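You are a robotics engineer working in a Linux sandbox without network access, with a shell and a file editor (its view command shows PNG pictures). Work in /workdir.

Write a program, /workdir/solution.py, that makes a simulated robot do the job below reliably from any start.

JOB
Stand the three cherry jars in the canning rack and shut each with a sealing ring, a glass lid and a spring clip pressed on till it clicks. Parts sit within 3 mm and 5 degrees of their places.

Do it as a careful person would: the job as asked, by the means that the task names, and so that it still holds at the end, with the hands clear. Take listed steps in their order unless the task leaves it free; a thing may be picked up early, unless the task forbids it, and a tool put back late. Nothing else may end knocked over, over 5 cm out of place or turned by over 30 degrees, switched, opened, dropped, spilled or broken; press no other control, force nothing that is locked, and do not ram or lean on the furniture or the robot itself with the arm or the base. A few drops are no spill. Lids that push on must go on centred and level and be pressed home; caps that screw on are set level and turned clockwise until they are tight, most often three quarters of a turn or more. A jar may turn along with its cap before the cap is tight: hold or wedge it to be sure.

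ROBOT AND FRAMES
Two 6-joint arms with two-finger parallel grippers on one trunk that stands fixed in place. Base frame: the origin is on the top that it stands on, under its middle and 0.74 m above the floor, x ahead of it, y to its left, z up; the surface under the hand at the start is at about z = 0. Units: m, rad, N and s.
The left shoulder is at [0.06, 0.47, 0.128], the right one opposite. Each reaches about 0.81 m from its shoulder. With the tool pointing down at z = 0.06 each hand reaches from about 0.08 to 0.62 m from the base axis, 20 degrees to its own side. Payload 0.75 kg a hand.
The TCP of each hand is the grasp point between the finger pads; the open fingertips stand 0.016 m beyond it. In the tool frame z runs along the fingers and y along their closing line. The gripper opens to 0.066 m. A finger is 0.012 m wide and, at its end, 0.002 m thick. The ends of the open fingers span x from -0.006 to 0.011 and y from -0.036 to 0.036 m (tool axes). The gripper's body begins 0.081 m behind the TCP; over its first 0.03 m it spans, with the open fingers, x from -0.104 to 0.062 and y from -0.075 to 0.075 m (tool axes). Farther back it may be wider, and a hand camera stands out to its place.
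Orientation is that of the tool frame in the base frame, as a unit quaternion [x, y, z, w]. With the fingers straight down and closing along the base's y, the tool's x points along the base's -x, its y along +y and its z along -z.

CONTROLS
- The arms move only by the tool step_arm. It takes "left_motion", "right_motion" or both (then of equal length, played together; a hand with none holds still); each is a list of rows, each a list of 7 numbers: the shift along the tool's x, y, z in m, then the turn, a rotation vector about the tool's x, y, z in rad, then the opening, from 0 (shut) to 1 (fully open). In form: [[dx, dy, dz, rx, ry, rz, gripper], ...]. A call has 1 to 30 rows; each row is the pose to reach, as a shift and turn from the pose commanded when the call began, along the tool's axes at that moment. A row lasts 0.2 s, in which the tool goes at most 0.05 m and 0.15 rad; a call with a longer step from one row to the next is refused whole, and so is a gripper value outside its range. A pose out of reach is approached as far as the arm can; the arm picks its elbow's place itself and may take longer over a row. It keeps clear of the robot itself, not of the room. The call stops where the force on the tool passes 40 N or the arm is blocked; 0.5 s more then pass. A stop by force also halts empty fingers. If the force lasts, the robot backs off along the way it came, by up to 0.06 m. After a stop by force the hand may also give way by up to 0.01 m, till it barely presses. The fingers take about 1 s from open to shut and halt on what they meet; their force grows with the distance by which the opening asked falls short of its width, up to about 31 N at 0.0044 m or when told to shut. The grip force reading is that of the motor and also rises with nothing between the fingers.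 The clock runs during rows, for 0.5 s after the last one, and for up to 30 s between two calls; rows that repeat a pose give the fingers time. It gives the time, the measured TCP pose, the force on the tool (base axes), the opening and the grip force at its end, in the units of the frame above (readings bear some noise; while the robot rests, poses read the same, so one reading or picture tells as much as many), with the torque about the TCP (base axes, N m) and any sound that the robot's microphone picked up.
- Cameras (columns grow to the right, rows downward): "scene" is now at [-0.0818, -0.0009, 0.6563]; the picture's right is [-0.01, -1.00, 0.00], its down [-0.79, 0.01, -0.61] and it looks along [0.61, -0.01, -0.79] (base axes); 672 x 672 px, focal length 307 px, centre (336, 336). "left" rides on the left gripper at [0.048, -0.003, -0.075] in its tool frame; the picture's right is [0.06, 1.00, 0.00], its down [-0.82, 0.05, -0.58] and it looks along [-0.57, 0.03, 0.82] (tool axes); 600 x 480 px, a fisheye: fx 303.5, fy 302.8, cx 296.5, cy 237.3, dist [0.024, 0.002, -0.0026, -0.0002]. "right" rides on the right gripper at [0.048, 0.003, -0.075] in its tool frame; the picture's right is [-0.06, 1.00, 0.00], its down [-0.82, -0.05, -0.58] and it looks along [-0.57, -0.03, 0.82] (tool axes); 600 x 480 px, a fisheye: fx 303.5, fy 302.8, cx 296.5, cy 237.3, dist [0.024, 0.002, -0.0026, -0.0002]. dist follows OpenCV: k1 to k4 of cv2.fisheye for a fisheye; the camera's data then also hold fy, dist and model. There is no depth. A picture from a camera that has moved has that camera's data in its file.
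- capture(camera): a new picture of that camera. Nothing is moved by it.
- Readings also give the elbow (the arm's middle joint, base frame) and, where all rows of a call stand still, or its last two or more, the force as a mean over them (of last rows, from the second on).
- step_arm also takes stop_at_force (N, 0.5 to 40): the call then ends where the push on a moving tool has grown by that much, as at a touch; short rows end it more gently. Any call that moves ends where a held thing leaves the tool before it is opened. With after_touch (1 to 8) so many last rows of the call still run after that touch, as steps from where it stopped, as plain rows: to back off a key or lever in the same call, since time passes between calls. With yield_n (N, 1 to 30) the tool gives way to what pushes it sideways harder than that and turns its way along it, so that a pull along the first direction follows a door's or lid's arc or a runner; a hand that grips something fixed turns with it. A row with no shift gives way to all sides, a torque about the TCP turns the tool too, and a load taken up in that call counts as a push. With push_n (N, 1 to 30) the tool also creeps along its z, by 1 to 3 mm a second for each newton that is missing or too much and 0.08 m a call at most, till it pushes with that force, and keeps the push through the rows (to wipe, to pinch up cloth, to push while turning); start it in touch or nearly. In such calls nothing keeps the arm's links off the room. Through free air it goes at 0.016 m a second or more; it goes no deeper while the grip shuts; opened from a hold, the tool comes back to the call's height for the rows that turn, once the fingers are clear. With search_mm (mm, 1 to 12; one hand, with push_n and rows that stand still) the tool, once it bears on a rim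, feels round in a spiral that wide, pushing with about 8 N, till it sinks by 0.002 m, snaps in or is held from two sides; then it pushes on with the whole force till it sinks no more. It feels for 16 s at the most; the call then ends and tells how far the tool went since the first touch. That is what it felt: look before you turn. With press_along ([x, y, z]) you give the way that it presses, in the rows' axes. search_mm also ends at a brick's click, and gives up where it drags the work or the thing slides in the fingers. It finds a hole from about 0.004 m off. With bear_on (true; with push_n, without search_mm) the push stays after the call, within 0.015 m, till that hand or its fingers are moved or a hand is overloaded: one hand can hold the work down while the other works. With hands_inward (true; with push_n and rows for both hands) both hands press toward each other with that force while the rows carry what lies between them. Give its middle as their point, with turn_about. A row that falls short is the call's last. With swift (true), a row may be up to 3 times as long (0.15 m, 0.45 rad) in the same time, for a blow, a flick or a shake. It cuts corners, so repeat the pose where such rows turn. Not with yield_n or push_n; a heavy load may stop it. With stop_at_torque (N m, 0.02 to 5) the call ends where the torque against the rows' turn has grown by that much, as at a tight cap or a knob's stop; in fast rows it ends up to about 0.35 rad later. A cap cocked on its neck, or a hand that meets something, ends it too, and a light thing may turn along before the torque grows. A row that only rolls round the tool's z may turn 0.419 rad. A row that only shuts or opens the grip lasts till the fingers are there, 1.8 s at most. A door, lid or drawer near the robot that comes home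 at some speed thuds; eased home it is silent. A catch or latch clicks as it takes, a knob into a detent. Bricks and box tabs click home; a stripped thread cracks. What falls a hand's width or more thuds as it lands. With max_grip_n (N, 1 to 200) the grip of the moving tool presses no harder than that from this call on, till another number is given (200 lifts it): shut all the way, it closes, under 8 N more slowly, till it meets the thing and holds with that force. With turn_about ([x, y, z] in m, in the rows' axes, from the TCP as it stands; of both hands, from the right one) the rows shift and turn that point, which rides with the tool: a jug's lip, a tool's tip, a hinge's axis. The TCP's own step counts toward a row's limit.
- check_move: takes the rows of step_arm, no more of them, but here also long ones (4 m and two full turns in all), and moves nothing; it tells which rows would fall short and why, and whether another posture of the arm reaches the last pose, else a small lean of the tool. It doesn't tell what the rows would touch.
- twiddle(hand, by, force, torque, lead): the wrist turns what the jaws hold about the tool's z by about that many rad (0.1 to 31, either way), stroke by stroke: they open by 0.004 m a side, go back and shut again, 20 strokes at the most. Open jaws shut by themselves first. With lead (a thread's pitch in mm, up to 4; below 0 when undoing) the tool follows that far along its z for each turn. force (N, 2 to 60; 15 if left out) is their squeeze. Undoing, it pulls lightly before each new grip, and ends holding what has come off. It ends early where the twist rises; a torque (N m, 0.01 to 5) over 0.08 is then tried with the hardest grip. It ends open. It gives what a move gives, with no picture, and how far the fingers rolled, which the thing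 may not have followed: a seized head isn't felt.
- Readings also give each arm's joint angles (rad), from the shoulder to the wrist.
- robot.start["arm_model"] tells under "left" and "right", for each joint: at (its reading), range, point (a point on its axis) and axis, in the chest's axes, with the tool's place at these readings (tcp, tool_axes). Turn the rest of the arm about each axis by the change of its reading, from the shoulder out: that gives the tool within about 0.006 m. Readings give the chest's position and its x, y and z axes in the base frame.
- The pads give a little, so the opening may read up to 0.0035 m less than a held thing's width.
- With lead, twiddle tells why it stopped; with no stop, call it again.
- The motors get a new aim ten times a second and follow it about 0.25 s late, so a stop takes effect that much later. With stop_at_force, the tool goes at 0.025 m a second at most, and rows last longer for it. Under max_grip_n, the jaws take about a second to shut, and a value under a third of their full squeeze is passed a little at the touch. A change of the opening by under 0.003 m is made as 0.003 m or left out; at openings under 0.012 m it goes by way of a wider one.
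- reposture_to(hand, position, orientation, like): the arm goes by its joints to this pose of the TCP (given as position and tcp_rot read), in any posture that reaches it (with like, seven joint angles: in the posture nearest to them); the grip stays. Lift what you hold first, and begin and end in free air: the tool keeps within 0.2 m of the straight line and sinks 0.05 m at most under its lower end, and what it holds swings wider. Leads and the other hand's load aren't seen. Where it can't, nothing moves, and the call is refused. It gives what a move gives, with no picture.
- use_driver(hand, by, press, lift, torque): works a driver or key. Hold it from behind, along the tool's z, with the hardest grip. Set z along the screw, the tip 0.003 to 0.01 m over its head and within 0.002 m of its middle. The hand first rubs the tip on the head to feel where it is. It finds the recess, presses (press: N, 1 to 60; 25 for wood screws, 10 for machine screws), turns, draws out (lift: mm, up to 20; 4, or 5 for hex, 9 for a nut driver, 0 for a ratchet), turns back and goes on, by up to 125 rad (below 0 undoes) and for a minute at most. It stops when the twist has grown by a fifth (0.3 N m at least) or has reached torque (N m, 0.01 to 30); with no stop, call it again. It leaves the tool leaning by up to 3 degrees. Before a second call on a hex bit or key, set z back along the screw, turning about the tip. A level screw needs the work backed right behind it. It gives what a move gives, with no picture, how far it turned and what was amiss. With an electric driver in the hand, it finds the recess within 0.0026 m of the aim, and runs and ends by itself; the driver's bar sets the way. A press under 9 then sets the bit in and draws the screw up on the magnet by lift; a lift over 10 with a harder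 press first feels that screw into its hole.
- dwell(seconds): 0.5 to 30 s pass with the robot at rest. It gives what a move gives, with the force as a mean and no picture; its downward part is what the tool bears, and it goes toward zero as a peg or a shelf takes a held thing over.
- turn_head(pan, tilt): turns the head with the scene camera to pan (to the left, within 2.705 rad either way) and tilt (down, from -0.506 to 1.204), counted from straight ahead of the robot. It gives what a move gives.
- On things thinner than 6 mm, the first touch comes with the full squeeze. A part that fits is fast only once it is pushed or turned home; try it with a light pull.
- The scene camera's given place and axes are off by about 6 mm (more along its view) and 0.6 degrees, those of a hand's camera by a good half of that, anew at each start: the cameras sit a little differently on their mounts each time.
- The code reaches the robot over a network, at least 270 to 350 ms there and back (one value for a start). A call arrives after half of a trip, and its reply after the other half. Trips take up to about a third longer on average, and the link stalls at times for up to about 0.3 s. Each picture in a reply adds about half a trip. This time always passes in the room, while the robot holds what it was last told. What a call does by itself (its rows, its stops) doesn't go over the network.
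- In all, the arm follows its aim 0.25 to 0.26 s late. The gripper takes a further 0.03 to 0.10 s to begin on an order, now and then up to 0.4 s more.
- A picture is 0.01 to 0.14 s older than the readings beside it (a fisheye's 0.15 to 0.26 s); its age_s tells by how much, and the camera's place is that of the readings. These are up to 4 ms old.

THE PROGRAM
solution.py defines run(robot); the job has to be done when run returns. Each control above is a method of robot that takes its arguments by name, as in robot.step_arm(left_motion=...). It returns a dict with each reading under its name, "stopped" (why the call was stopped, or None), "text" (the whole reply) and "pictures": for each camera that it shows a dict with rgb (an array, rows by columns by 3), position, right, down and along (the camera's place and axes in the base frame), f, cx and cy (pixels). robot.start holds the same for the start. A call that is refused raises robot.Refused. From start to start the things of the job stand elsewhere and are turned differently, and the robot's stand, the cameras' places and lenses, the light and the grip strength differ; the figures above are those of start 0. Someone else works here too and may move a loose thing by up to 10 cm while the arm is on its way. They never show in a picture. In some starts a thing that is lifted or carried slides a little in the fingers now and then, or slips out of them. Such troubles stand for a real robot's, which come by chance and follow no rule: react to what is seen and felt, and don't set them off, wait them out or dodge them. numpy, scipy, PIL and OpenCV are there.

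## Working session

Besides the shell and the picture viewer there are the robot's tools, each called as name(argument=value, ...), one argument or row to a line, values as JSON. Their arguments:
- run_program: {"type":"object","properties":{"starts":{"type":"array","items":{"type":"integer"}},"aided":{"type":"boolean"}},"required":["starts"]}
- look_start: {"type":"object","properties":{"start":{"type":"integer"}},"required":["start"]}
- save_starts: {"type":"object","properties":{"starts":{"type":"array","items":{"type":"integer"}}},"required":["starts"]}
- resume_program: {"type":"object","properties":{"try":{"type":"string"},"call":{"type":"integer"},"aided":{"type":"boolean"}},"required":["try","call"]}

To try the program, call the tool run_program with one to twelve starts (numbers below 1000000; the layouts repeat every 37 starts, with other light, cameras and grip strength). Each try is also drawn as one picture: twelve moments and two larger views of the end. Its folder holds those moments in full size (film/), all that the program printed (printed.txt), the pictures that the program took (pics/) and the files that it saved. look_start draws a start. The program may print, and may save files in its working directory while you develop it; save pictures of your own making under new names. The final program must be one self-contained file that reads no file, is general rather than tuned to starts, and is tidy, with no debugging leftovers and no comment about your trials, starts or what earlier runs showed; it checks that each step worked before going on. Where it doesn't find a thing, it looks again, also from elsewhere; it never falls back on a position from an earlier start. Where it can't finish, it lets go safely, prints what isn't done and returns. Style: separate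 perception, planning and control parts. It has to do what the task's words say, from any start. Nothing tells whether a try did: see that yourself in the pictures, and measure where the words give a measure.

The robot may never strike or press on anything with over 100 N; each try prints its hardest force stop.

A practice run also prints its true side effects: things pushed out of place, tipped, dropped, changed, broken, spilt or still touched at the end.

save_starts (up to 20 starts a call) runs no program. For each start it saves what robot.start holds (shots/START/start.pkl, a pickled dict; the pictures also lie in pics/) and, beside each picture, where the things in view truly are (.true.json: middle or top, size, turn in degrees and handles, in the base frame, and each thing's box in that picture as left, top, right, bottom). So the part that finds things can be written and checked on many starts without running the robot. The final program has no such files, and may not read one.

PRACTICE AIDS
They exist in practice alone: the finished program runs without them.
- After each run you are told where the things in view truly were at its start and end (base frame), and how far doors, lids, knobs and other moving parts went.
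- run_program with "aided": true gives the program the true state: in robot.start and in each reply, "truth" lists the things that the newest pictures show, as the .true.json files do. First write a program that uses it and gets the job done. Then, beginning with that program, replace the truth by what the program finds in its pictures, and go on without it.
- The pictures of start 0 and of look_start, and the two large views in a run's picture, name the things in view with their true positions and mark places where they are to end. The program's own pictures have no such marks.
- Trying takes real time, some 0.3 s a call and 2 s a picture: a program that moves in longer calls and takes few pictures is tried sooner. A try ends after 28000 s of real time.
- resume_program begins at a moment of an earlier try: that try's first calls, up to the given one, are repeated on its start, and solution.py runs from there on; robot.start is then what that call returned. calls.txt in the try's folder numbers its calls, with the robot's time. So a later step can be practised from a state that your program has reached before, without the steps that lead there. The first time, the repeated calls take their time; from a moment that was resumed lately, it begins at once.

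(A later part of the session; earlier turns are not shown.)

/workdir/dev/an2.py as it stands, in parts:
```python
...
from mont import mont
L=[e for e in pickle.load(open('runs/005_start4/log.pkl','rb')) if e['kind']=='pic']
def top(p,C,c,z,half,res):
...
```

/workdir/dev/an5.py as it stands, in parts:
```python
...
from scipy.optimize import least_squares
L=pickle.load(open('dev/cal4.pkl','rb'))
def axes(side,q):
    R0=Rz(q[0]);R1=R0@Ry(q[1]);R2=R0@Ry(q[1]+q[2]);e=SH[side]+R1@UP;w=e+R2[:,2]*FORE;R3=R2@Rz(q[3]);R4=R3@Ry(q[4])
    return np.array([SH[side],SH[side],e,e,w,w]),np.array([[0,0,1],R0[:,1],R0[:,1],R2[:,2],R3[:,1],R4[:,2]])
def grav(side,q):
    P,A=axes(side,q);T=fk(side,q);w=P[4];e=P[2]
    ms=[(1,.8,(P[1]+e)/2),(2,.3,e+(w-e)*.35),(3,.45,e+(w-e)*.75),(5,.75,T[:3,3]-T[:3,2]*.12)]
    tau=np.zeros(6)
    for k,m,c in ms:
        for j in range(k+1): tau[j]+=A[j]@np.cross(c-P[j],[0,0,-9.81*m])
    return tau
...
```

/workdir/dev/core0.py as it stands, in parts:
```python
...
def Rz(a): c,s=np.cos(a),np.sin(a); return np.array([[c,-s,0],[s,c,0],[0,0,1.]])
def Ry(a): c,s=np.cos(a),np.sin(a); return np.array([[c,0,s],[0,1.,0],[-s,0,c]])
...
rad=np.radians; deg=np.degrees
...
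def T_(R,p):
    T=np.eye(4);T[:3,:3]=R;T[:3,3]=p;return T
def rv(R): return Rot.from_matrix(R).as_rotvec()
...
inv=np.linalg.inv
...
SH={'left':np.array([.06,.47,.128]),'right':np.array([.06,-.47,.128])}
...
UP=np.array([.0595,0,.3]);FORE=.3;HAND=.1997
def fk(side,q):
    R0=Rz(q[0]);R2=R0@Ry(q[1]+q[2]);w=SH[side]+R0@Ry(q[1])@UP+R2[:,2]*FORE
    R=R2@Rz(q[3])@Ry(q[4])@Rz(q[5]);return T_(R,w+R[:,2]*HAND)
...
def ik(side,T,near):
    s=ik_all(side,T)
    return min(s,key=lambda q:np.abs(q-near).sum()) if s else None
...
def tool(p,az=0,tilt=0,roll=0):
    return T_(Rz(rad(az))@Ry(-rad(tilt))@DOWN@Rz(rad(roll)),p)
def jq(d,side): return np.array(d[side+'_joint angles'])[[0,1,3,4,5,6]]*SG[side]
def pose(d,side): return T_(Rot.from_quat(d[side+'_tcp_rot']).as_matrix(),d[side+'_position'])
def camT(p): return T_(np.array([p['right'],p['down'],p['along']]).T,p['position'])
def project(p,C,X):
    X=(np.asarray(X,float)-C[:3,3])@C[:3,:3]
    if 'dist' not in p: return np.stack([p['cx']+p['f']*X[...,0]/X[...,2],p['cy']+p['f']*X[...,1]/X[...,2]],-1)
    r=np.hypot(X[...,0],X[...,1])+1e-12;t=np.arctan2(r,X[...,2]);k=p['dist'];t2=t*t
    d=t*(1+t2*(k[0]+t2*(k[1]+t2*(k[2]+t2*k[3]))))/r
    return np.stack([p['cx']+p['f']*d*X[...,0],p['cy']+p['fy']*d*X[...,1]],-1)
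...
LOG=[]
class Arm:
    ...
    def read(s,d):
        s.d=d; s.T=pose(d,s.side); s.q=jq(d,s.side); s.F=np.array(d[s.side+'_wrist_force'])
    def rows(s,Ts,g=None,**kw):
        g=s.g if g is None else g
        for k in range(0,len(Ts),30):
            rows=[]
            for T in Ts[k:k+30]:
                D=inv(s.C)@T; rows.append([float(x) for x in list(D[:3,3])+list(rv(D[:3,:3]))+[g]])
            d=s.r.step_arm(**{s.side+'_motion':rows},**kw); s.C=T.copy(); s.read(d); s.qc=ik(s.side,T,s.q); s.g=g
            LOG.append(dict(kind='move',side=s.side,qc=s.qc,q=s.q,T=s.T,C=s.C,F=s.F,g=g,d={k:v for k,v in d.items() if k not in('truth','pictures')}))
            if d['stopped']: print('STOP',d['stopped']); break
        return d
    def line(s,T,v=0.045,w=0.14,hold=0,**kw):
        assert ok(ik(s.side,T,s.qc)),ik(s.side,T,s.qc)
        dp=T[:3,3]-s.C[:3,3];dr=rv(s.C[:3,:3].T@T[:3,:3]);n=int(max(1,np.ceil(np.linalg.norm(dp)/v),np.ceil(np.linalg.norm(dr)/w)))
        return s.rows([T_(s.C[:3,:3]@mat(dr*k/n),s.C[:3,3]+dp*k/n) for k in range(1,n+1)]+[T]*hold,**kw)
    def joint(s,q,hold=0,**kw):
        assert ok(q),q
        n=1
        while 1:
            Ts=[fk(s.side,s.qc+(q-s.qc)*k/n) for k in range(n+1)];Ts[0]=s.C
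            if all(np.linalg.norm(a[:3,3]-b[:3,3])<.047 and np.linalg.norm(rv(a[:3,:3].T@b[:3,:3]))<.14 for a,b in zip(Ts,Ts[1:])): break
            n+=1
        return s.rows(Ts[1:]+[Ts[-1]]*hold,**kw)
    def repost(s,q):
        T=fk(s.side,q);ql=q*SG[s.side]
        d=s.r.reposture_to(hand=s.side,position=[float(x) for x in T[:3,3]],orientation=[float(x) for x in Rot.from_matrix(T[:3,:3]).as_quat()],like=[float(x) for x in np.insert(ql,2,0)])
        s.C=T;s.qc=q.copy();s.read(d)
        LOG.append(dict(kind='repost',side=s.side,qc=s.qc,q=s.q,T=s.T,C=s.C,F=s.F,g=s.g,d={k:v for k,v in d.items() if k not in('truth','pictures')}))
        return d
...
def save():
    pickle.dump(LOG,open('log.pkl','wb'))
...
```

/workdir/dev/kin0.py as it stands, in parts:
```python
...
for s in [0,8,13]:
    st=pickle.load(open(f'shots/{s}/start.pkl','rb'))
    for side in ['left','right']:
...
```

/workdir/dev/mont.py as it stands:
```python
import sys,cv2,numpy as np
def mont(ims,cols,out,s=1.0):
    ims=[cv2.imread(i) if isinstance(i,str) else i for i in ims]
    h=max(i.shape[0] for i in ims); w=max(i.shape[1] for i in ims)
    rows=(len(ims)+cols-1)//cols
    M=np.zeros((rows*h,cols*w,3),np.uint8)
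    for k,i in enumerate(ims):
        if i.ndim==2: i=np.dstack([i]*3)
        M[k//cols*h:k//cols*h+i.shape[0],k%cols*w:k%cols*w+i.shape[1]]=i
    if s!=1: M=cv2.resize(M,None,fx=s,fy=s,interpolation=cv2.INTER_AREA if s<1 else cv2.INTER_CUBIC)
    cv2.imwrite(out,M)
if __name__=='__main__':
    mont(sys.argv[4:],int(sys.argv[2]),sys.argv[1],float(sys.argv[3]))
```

```bash
cd /workdir; cat > dev/an8.py <<'E'
import sys; sys.path.insert(0,'dev')
from core0 import *
from mont import mont
L=pickle.load(open('runs/006_start0/log.pkl','rb'))
M=[e for e in L if e['kind']=='move']
H=1000;im=np.full((600,1800,3),255,np.uint8)
for j in range(6):
    for b in range(2):
        S=M[b*79:(b+1)*79]
        x0=j*300+150;y0=b*300+150
        qc=np.array([e['qc'][j] for e in S[:71]]);q=np.array([e['q'][j] for e in S[:71]]);m=(qc.max()+qc.min())/2
        for k in range(-40,41,10):
            cv2.line(im,(x0+k*3,y0-130),(x0+k*3,y0+130),(220,220,220) if k else (150,150,150));cv2.line(im,(x0-130,y0+k*3),(x0+130,y0+k*3),(220,220,220) if k else (150,150,150))
        P=np.c_[x0+(qc-m)*3000,y0-(q-m)*3000].astype(int)
        for k in range(70): cv2.line(im,tuple(map(int,P[k])),tuple(map(int,P[k+1])),(255,0,0) if k<56 else (0,0,255),1);cv2.circle(im,tuple(map(int,P[k+1])),2,(0,0,0),-1)
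cv2.imwrite('dev/v/a.png',im)
for e in M:
    if 'q2' in e: print(np.round((e['q']-e['qc'])*1e3),np.round((e['q2']-e['q'])*1e3))
P=[e for e in L if e['kind']=='pic']
mont([e['pic']['rgb'][::-1,::-1,::-1] for e in P if e['tag']!='leaf'],3,'dev/v/b.png')
mont([e['pic']['rgb'][::-1,::-1,::-1] for e in P if e['tag']=='leaf'],3,'dev/v/c.png')
E
python3 dev/an8.py| sed 's/  */ /g'
```

```text
[ 1. 40. -9. 7. 12. 3.] [ 0. -2. 2. 0. -1. 0.]
[-2. 6. 18. -4. -4. -1.] [0. 0. 0. 0. 0. 0.]
[ 2. 33. 3. 5. 4. 8.] [ 0. -2. 2. 0. 0. 0.]
[-0. 4. 21. -4. -4. 3.] [0. 0. 0. 1. 0. 0.]
[ 2. 31. 5. 5. 4. 3.] [-1. -2. 3. -2. -2. 0.]
[-2. 4. 19. -4. -4. -4.] [ 0. 2. -5. 3. 2. 0.]
[ 1. 33. 3. 5. 7. 5.] [ 0. -2. 0. 0. 0. 0.]
[-3. 8. 14. -4. 1. -4.] [1. 0. 0. 1. 0. 0.]
[ 1. 18. -1. 4. 8. -1.] [ 0. -2. 0. -2. 0. 0.]
[-3. 1. 15. -7. -3. 2.] [ 0. 0. -1. 0. 1. 1.]
[ 1. 19. -4. 2. 6. 1.] [ 0. 0. 1. -2. -2. 0.]
[-2. 1. 14. -2. -2. -2.] [ 0. 2. -4. 2. 4. 0.]
[-1. 19. -1. 4. 4. 2.] [ 0. -1. 2. 0. 0. 0.]
[-2. -2. 19. -2. -5. 3.] [ 2. 0. -2. 2. 2. 0.]
[ 1. 19. -1. 5. 6. 4.] [0. 0. 0. 0. 0. 0.]
[ 0. -1. 17. -4. -7. -3.] [ 0. 0. -2. 0. 0. 0.]
```

View /workdir/dev/v/a.png

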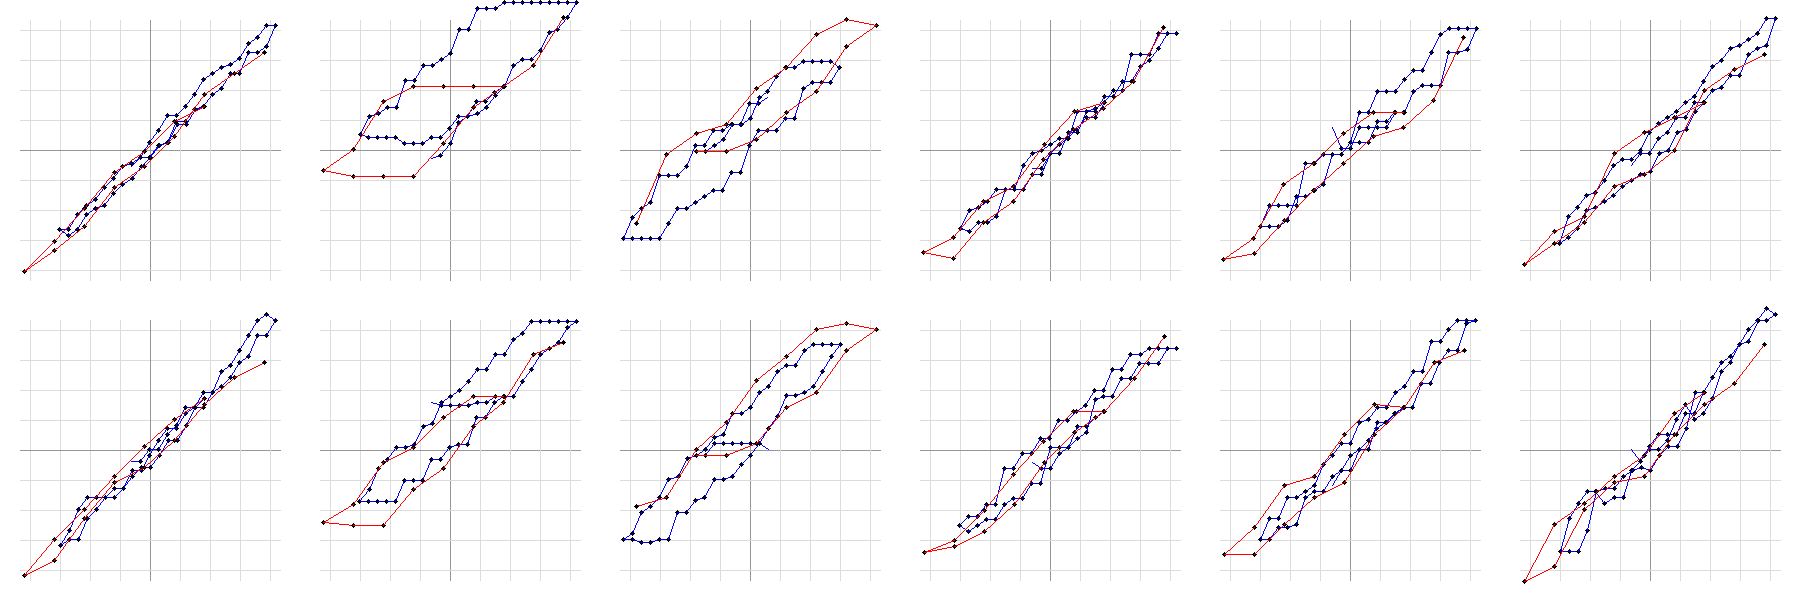

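View /workdir/dev/v/b.png

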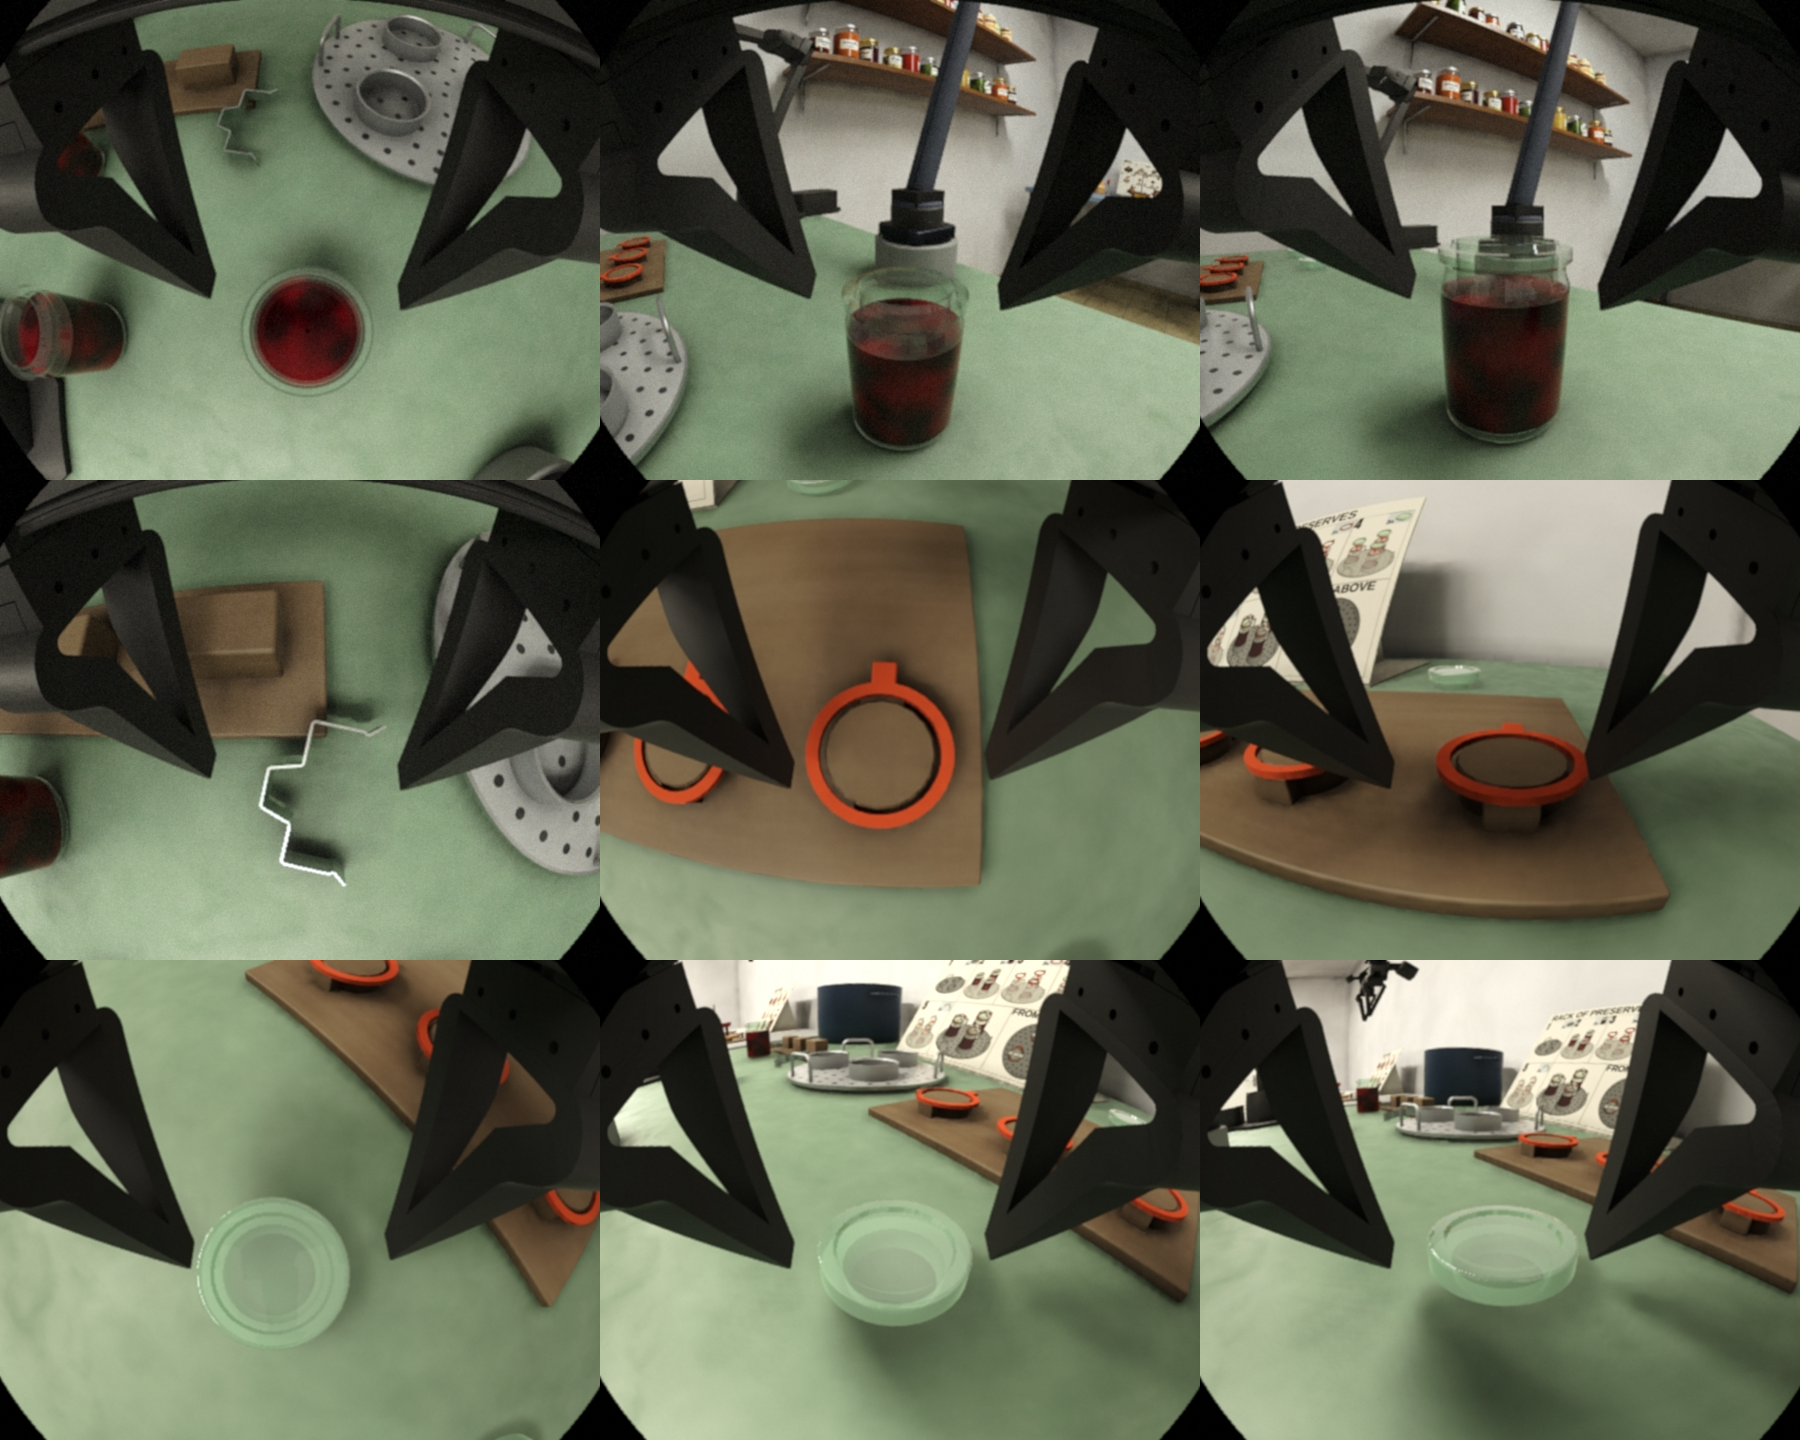

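View /workdir/dev/v/c.png

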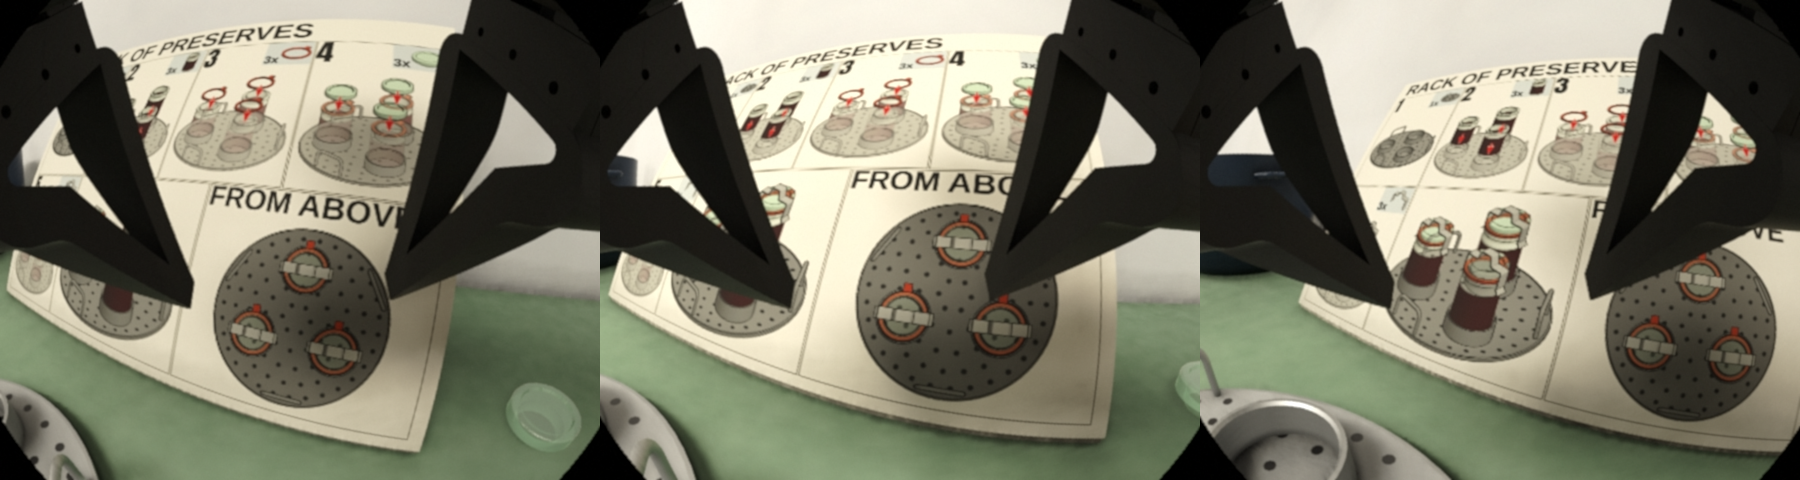

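```bash
cd /workdir; cat > dev/an9.py <<'E'
import sys; sys.path.insert(0,'dev')
from core0 import *
from scipy.optimize import least_squares
L=pickle.load(open('runs/006_start0/log.pkl','rb'))
def best(side,d):
    q0=jq(d,side);T=pose(d,side);el=np.array(d[side+'_elbow'])
    def f(q):
        F=fk(side,q);return np.r_[(F[:3,3]-T[:3,3])/1e-4,rv(F[:3,:3].T@T[:3,:3])/8e-4,(q-q0)/8e-4,(SH[side]+Rz(q[0])@Ry(q[1])@UP-el)/2e-4]
    r=least_squares(f,q0);return r.x,r.fun
if __name__=='__main__':
    M=[e for e in L if e['kind']=='move']
    B=[best('left',e['d']) for e in M[:158]]
    print(np.std([b[1] for b in B],0));print(np.mean([b[1] for b in B],0))
    for k in range(18,56): print(np.round((B[k][0]-M[k]['qc'])*1e3,1),np.round((B[k][0]-B[k-1][0])*1e3,1),np.round((M[k]['q']-B[k][0])*1e3,1),M[k]['F'])
E
python3 dev/an9.py| sed 's/  */ /g'
```

```text
[0.421 0.525 0.4439 0.77 0.8506 0.5473 0.6369 0.7798 0.741 0.591 0.5968 0.5473 1.4589 1.4653 1.6482]
[ 0.1406 0.0748 0.1074 -0.0913 -0.4918 -0.4283 0.0558 0.1379 -0.162 -0.2865 -0.4332 -0.4283 -0.3638 0.0256 -0.199 ]
[ 1.1 13.8 6. 2.7 4. 2.4] [-4.5 0.2 -0.2 -0.3 -0.3 -4.7] [ 0.4 -0.7 0.6 0.2 0.6 0.4] [-3.4 4.7 -1.5]
[ 2.9 16.5 3.2 -1.1 7.7 3.8] [-1.2 -0.2 0.2 -6.9 0.7 -1.6] [-0.4 -0.5 0.4 0.1 -0.1 -0. ] [ 2. -2.8 2.1]
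[ 0.9 19.3 0.6 1.5 8.3 4.2] [-5.1 -0.2 0.4 -0.4 -2.4 -2.6] [-0.4 -0.3 -0. 0.4 0.3 0.6] [ 2.5 -3.5 1. ]
[ 1.7 23. 1.6 4.7 5.4 6. ] [-2.2 0.7 3.9 0.2 -5.9 -1.2] [-0.2 -1. 1. 0.3 0.2 0.8] [ 5.7 -7.8 1.6]
[ 2.3 25.1 5.2 -5. 2.5 5.9] [ -2.4 -1. 6.6 -12.7 -5.9 -3.1] [ 1.2 -0.1 -0.6 0.9 0.1 -0.1] [ 7.2 -9.7 1.6]
[ 4.1 27.7 2.6 -2.1 5.2 6.5] [-1.2 -0.4 0.4 -0.1 -0.3 -2.4] [ 0.4 0.3 -1. 1. 0.4 0.3] [ 0.8 -0.7 -2.2]
[ 5.2 30.3 0.1 -2.2 4.5 5.1] [-2. -0.4 0.5 -3.2 -3.6 -4.4] [ 0.3 0.7 0.5 0.2 1. -0.3] [ 7.5 -10.2 1.7]
[ 3.8 32.7 0.7 -1.1 4.4 2.8] [-4.3 -0.6 3.6 -1.9 -3.2 -5.3] [-0.3 -0.7 -1.1 0.1 0.2 0. ] [ 8.9 -11.8 2.1]
[ 3.2 35.2 -1.7 1.2 6.9 3. ] [-3.7 -0.5 0.7 -0.7 -0.4 -2.8] [-0.7 -0.2 0.3 -0.2 0.6 0.8] [ 7.1 -12.1 0.9]
[ 2.3 37.7 -4.8 3.8 10.5 2.7] [-3.9 -0.5 -0.1 -0.3 0.5 -3.3] [0.2 0.3 0.4 0.1 0.1 1.1] [ 6.4 -8.8 -1. ]
[ 5.5 35.3 -1.4 -2.7 6.6 4.6] [ 0.2 -5.4 6.4 -9.5 -6.8 -1.1] [-0. -1.3 -0. 0.6 -0.1 0.2] [ 8.6 -12.1 0.4]
[ 3. 37.7 -4.1 0.6 9.7 6.1] [-5.5 -0.6 0.3 0.3 0.1 -1.5] [ 0.5 -0.6 -0.3 0.3 -0.2 -0.3] [ 5. -7.1 -1.2]
[ 2.3 31.3 2.2 2.2 2.4 5.1] [ -3.7 -9.3 9.3 -1.4 -10.3 -4. ] [ 0.2 0.7 -0.6 -0.3 0.1 0.7] [ 8.7 -11.4 1.3]
[ 0.6 32.5 4. 3.2 0.9 2.1] [-4.7 -1.8 4.7 -2. -4.5 -6. ] [-0.1 0.5 -0.4 -0.3 0.6 0.7] [ 5.6 -6.5 -1.6]
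[ 1.7 35.1 0.8 4.7 4.2 2.8] [-1.9 -0.5 -0.2 -1.5 0.3 -2.3] [-0.2 -1. -0.2 0.2 0.3 -0. ] [ 4.6 -6.8 -1.7]
[ 2.8 37.2 -1.9 4.4 8. 5.4] [-1.8 -0.8 0.4 -3.3 0.7 -0.4] [ 0.7 -0.2 -0.5 -0.4 -0.4 0.4] [ 5.3 -8.8 -1.4]
[ 3.4 35.5 -1.9 -1.6 6.8 6.5] [-2.4 -4.7 2.9 -9. -4.1 -1.9] [-0.9 -0.5 0.5 0.5 0.7 0.3] [ 8.7 -11.8 0.1]
[ 1.7 38.1 -4.8 1.9 10.4 4.6] [-4.7 -0.4 0.1 0.5 0.6 -4.8] [ 0.8 -0.1 0.4 0. 0.2 0.1] [ 4.5 -6.8 -0.8]
[ 1.4 32.9 3.3 4. -2.1 3.3] [ -3.3 -8.2 11.1 -0.9 -15.5 -4.4] [ 0.1 -0.9 -0.7 1. 1.7 0.5] [ 7.8 -12.5 1. ]
[ 3. 34.6 1.5 3.7 1.7 5.6] [-1.4 -1.3 1.2 -3.3 0.8 -0.7] [-0.5 0.4 0.1 0.2 0.9 0.2] [ 6.7 -9.4 -0.1]
[ 1.8 35.9 -1.8 4.4 4.7 4.8] [-4.2 -1.7 -0.3 -2.3 0. -3.8] [0.7 0.1 0.4 0.5 0.8 0. ] [ 7.9 -11. 0.7]
[ 0.9 37.7 -4.2 6.6 7.9 4.4] [-3.9 -1.2 0.5 -0.8 0.2 -3.3] [-0.4 0.3 -0.2 0.4 0.6 0.4] [ 8.3 -10.7 0.6]
[ 2.8 35.4 -2.3 3.6 4.1 -2.1] [-1.1 -5.4 5. -5.9 -6.8 -9.5] [ 0.7 -0.3 -0.1 0.3 0.5 0.9] [ 8.1 -11.8 0.6]
[-0.8 31. 2.9 -0.6 1.1 -2.9] [-0.6 -1.4 2.2 -1.2 0. 2.2] [-0.7 0.1 -0.3 0.5 0.4 0.7] [ 6.6 -8.2 0.4]
[-2.9 28.1 5.4 -0.4 -1.3 -2.2] [ 0.9 0.1 -0.5 3.2 0.6 3.7] [ 0.4 -0.1 0.2 0.3 -0.1 -0. ] [ 2.3 -2.4 -2.4]
[-0.5 24.8 7.9 -3.4 -1.6 0.1] [ 5.4 -0.3 -0.5 0.1 2.7 5.3] [ 0. 0.2 0.7 0.3 -0.9 0.7] [ 1.1 -3.5 -1.2]
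[-2. 21.1 11.5 -5. 2.1 -1.1] [ 1.5 -0.7 0.6 1.4 6.7 1.8] [ 0.5 0.9 0.1 0.9 0.4 -0.1] [-2.9 4. -3.9]
[-3.5 17.5 13.2 0.5 -1. -3.1] [ 1.5 -0.6 -1.3 8.5 -0.1 1. ] [-0. -0.5 -0.6 1.4 0.5 0.9] [-3.9 5.6 -4.2]
[-3. 14.4 15.7 -1.7 -2.3 -3.9] [ 3.5 -0.1 -0.4 0.8 1.7 2.2] [ 0.5 -0.4 -0.1 0.6 0.8 0.7] [-3.6 4.5 -2.9]
[-2. 11.3 16.3 -5.1 -3. -3.4] [ 4. -0.1 -2.5 -0.4 2.3 3.5] [-0.5 -0.3 -0.7 1.1 0.5 0.2] [-5.3 7.3 -2.8]
[-2.9 8.5 13.3 -2.2 3.7 -4.7] [ 2. 0.2 -5.9 6. 9.6 1.7] [-0.6 1.5 0.3 0.1 0.9 0.5] [-5.9 7.9 -3. ]
[-2.2 5.8 14.5 -5.2 1.8 -4.9] [ 3.8 0.3 -1.9 -0. 1.1 2.8] [-0.3 1.2 0.1 0.1 -0.2 -0.3] [-5.5 7.2 -1.8]
[-2.9 7.3 10.9 -1.5 2.1 -7.6] [ 2.2 4.5 -6.6 6.7 3.3 0.3] [ 0.4 -0.3 -0.3 0.5 0.5 0.3] [-6.2 8.2 -3.2]
[-1.4 8.2 11.4 -0.9 -0.9 -4.4] [ 4.6 3.9 -2.5 3.6 0. 6.1] [-0.1 -0.2 0.2 -0.2 0.4 0.2] [-6.8 9.7 -3. ]
[-2.9 5.8 14.1 -1.9 -4.2 -6.5] [ 1.5 0.6 -0.3 2. -0.3 0.9] [-0.6 -0.8 0.5 -0.2 0.7 0.3] [-4.2 5.5 -1.2]
[-0.7 7.2 12.2 -2. -0.5 -2.5] [ 5.1 4.4 -4.8 2.9 6.7 7. ] [ 0.2 -0.1 0.4 -0.1 1.1 -0.7] [-7.3 10.5 -2.7]
[-4.1 4.7 14.1 -1.2 -3.2 -5.6] [-0.4 0.5 -1.1 3.8 0.3 -0.1] [ 0.6 -0.6 -0.5 0.1 0.7 0.4] [-1.2 2.2 2.1]
[-1.1 4.8 16.5 -4.1 -2.5 -2.7] [ 6. 3.1 -0.6 0.1 3.7 6. ] [-0.4 -0.7 -1.9 0.1 0.1 0.4] [-8. 9. -1.3]
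```

```bash
cd /workdir; cat dev/core0.py > solution.py; cat >> solution.py <<'E'
def run(robot):
    import os
    print(os.getcwd(),os.path.exists('/workdir/dev/core0.py'),os.cpu_count())
    L=Arm(robot,'left'); R=Arm(robot,'right')
    try:
      for A in (R,L): A.repost(ik(A.side,tool([.3,SH[A.side][1],.28]),A.q))
      A=L
      for T in (tool([.36,.05,.12],-55,15),tool([.42,-.08,.12],-55,40)):
        A.joint(ik('left',T,A.qc));q0=A.qc.copy()
        for name,amp,prof in (('a',1,[1,1,0]),('b',1,[1,1,.5,0]),('c',1,[1,1,.75,.5,.25,0]),('d',.7,[1,1,0]),('e',.6,[1,-.8,.65,-.5,.4,-.3,.2,-.15,.1,-.05,0]),('f',.6,[1,1,-.8,-.8,.65,.65,-.5,-.5,.4,.4,-.3,-.3,.2,.2,-.1,-.1,0])):
            hop=np.array([.018,-.055,-.045,-.03,.035,.025])*amp
            rng=np.random.default_rng(0)
            for k in range(7):
                q=q0+rng.normal(size=6)*.003
                A.rows([fk('left',q+hop*s) for s in prof]);LOG[-1]['name']=name
                if k>4: A.read(robot.dwell(seconds=1.0)); LOG[-1]['d2']=A.d
    finally: save()
E
```

```text
(no output)
```

run_program(
  starts=[0],
  aided=true,
)

```text
start 0: the program crashed; ended at 130 s after 59 calls; force stops 0; side effects: none; picture: runs/007_start0/film.png
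truly, at the start (base frame, m): canning rack middle [0.379, 0.043, 0.023], turned -82.0 degrees; open cherry jar middle [0.161, 0.165, 0.042], turned 170.0 degrees; sealing ring middle [0.348, -0.159, 0.022], turned -89.0 degrees; glass lid middle [0.198, -0.282, 0.01], turned 170.0 degrees; open cherry jar middle [0.147, 0.328, 0.042], turned 149.0 degrees; sealing ring middle [0.35, -0.249, 0.022], turned -89.0 degrees; glass lid middle [0.216, -0.439, 0.01], turned -70.0 degrees; open cherry jar middle [0.295, 0.379, 0.042], turned -119.0 degrees; sealing ring middle [0.352, -0.339, 0.022], turned -89.0 degrees; glass lid middle [0.561, -0.272, 0.01], turned -164.0 degrees; spring clip middle [0.401, 0.525, 0.007], turned 107.0 degrees; spring clip middle [0.323, 0.215, 0.012], turned 167.0 degrees; spring clip middle [0.318, 0.49, 0.011], turned -45.0 degrees; ring board middle [0.395, -0.247, 0.011], turned -89.0 degrees; clip board middle [0.388, 0.345, 0.019], turned -90.0 degrees; leaflet middle [0.652, 0.021, 0.133], turned -94.0 degrees
truly, at the end (base frame, m): canning rack middle [0.379, 0.043, 0.023], turned -82.0 degrees; open cherry jar middle [0.161, 0.165, 0.042], turned 170.0 degrees; sealing ring middle [0.348, -0.159, 0.022], turned -89.0 degrees; glass lid middle [0.198, -0.282, 0.01], turned 170.0 degrees; open cherry jar middle [0.147, 0.328, 0.042], turned 149.0 degrees; sealing ring middle [0.35, -0.249, 0.022], turned -89.0 degrees; glass lid middle [0.216, -0.439, 0.01], turned -70.0 degrees; open cherry jar middle [0.295, 0.379, 0.042], turned -119.0 degrees; sealing ring middle [0.352, -0.339, 0.022], turned -89.0 degrees; glass lid middle [0.561, -0.272, 0.01], turned -164.0 degrees; spring clip middle [0.401, 0.525, 0.007], turned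 107.0 degrees; spring clip middle [0.323, 0.215, 0.012], turned 167.0 degrees; spring clip middle [0.318, 0.49, 0.011], turned -45.0 degrees; ring board middle [0.395, -0.247, 0.011], turned -89.0 degrees; leaflet middle [0.652, 0.021, 0.133], turned -94.0 degrees; clip board middle [0.388, 0.345, 0.019], turned -90.0 degrees
/workdir/runs/007_start0 True 2
Traceback (most recent call last):
  File "solution.py", line 112, in run
    A.rows([fk('left',q+hop*s) for s in prof]);LOG[-1]['name']=name
    ~~~~~~^^^^^^^^^^^^^^^^^^^^^^^^^^^^^^^^^^^^
  File "solution.py", line 69, in rows
    d=s.r.step_arm(**{s.side+'_motion':rows},**kw); s.C=T.copy(); s.read(d); s.qc=ik(s.side,T,s.q); s.g=g
Refused: row 1 steps farther than a row can; nothing moved
```

```bash
cd /workdir; cat > dev/an10.py <<'E'
import sys; sys.path.insert(0,'dev')
from an9 import *
L=pickle.load(open(sys.argv[1]+'/log.pkl','rb'))
M=[e for e in L if 'name' in e]
for k in range(0,len(M),7):
    S=M[k:k+7];E=np.array([best('left',e['d'])[0]-e['qc'] for e in S]);P=np.array([(e['T']-e['C'])[:3,3]@Rz(e['qc'][0]) for e in S])
    print(S[0]['name'],np.round(E.mean(0)*1e3,1),'sd',np.round(E.std(0)*1e3,1),'pos',np.round(P.mean(0)*1e3,1),'sd',np.round(P.std(0)*1e3,2),'drift',[np.round((pose(e['d2'],'left')-e['T'])[:3,3]*1e3,1) for e in S if 'd2' in e])
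E
python3 dev/an10.py runs/007_start0| sed 's/  */ /g'
```

```text
a [ 0.8 -4.4 10.9 -1.9 2.5 1.9] sd [2.4 3.8 4.3 2.6 3.8 2.7] pos [-3.3 0. -1.6] sd [1.11 0.89 1.46] drift [array([-0.1, 0.4, -1.5]), array([-0.1, 0.7, -1.8])]
b [ 2.5 5.3 0.8 -3.5 5.3 2.9] sd [1.6 2.8 5.2 0.8 4. 2.8] pos [-1.3 0.7 -3.3] sd [0.71 0.78 0.51] drift [array([-0.1, 0.1, -0.9]), array([-0.3, 0.6, -2.2])]
c [ 3.2 4.6 1.2 -2.8 4.7 3.3] sd [1.2 1.8 3.2 2.1 2.5 2.2] pos [-1.2 1.1 -3. ] sd [0.43 0.54 0.45] drift [array([-0.1, 0.4, -0.5]), array([ 0. , 0.3, -0.8])]
d [ 3.4 0.3 8.2 -4.4 0.4 5.8] sd [1.7 2.5 5.1 2.5 4.3 3. ] pos [-2.2 0.9 -3. ] sd [0.49 0.72 0.5 ] drift [array([-0.4, 0.4, -2.2]), array([-0.2, 0.2, -1.4])]
e [-1. 15.2 7.7 2.2 1.6 -2.1] sd [0.7 2.6 0.8 0.8 3.2 2.1] pos [ -2.6 -0.2 -10.5] sd [0.67 0.23 1.37] drift [array([0. , 0. , 0.1]), array([ 0. , -0.1, 0.2])]
f [ 0.5 19.5 7.7 -0. 2.2 1.7] sd [0.8 2.3 2.1 2.7 1.9 2. ] pos [ -2.8 0.3 -12.8] sd [0.71 0.55 1.1 ] drift [array([0. , 0. , 0.1]), array([ 0.1, -0.3, 0.5])]
```

```bash
cd /workdir
cat > dev/an11.py <<'E'
import sys; sys.path.insert(0,'dev')
from an9 import *
from an5 import grav,axes
from mont import mont
for side in ['left','right']:
    M=[]
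    for s in range(37):
        st=pickle.load(open(f'shots/{s}/start.pkl','rb'));M.append(inv(fk(side,best(side,st)[0]))@camT(st['pictures'][side]))
    M=np.array(M);R=Rot.from_matrix(M[:,:3,:3])
    print(side,np.median(M[:,:3,3],0),M[:,:3,3].std(0)*1e3,np.median(R.as_rotvec(),0),R.as_rotvec().std(0)*1e3)
L=pickle.load(open('runs/005_start4/log.pkl','rb'))
for side in ['left','right']:
    X=[];prev=None;M=[]
    for e in L:
        if e['side']!=side: continue
        if e['kind']=='pic': M.append(inv(fk(side,best(side,prev['d'])[0]))@camT(e['pic']));continue
        if prev is not None and np.abs(e['qc']-prev['qc']).max()>.2:
            q=best(side,e['d'])[0];P,A=axes(side,q);J=np.cross(A,fk(side,q)[:3,3]-P)
            X.append((q-e['qc'],grav(side,q),e['qc']-prev['qc'],J@e['F']+A@e['d'][side+'_torque']))
        prev=e
    M=np.array(M);R=Rot.from_matrix(M[:,:3,:3]);print(side,np.median(M[:,:3,3],0),M[:,:3,3].std(0)*1e3,np.median(R.as_rotvec(),0),R.as_rotvec().std(0)*1e3)
    E,G,D,TAU=map(np.array,zip(*X))
    for j in range(6):
        m=np.abs(D[:,j])>.04;s=np.sign(D[m,j]);A=np.c_[G[m,j],-s,-s*np.abs(G[m,j])];c=np.linalg.lstsq(A,E[m,j],rcond=1e-6)[0]
        B=np.c_[E[:,j],G[:,j]];k=np.linalg.lstsq(B,TAU[:,j],rcond=1e-6)[0]
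        print(j,'err fit',np.round(c*1e3,2),'res',np.round((A@c-E[m,j]).std()*1e3,1),'grav',G[:,j].mean().round(2),'tau fit',k.round(2),(B@k-TAU[:,j]).std().round(3))
# rack geometry
L=pickle.load(open('dev/cal4.pkl','rb'))
E=[e for e in L if e['r'] and len(e['r']['j'])>40 and e['r']['rms']<.3]
k=.113/.115
for e in E:
    C=e['r']['C'].copy();C[:3,3]=(C[:3,3]-[.261,.035,.003])*k;e['C']=T_(Rz(rad(97)),[0,0,0])@C
ims=[]
for z in (0,.014,.017,.02,.023,.04):
    g=np.arange(-.125,.125,.0004);X=np.stack([g[None]+0*g[:,None],-g[:,None]+0*g,np.full((len(g),)*2,z)],-1);S=[]
    for e in E:
        uv=project(e['pic'],e['C'],X).astype(np.float32);S.append(cv2.remap(e['pic']['rgb'][...,1],uv[...,0],uv[...,1],cv2.INTER_LINEAR))
    im=np.median(S,0).astype(np.uint8);cv2.putText(im,str(z),(5,20),0,.6,255,2);ims.append(im)
mont(ims,3,'dev/v/a.png',.9)
pickle.dump(E,open('dev/cal4b.pkl','wb'))
E
python3 dev/an11.py| sed 's/  */ /g'
```

```text
left [ 0.0479 -0.003 -0.0755] [0.2837 0.242 0.2298] [-0.4905 -0.4614 1.4595] [0.9926 1.0994 1.0085]
right [ 0.0479 0.003 -0.0731] [0.5269 0.5119 0.4412] [-0.4695 -0.498 1.575 ] [1.022 1.404 1.0541]
left [ 0.048 -0.0029 -0.0753] [0.2735 0.2325 0.1537] [-0.4908 -0.4616 1.4602] [0.9792 1.1408 0.6315]
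0 err fit [0. 1.73 0. ] res 3.7 grav 0.0 tau fit [40.06 0. ] 0.683
1 err fit [2.7 6.75 0.77] res 3.8 grav 5.76 tau fit [-9.12 0.12] 0.695
2 err fit [ 2.3 -50.37 16.13] res 7.6 grav 3.48 tau fit [129.25 -0.24] 2.437
3 err fit [20.06 2.9 -6.26] res 2.4 grav -0.04 tau fit [-0.36 -0.02] 0.212
4 err fit [9.65 2.15 6.8 ] res 6.0 grav 0.04 tau fit [-32.15 -1.89] 1.959
5 err fit [0. 3.51 0. ] res 4.5 grav 0.0 tau fit [2.25 0. ] 0.043
right [ 0.0481 0.0032 -0.0736] [0.5082 0.4757 0.235 ] [-0.4694 -0.4984 1.5761] [1.0002 1.0216 0.5815]
0 err fit [0. 1.09 0. ] res 3.4 grav 0.0 tau fit [-31.83 0. ] 0.556
1 err fit [ 2.55 -3.09 2.74] res 3.9 grav 6.0 tau fit [-8.97 0.08] 0.684
2 err fit [ 3.24 -26.85 10.36] res 7.8 grav 3.51 tau fit [146.84 -0.45] 1.706
3 err fit [12.15 3.4 -4.8 ] res 2.8 grav 0.03 tau fit [ 8.45 -0.09] 0.176
4 err fit [1.49 4. 1.82] res 5.1 grav 0.06 tau fit [-152.63 0.37] 1.552
5 err fit [-0. 3.48 0. ] res 4.7 grav -0.0 tau fit [ 1.53 -0. ] 0.033
```

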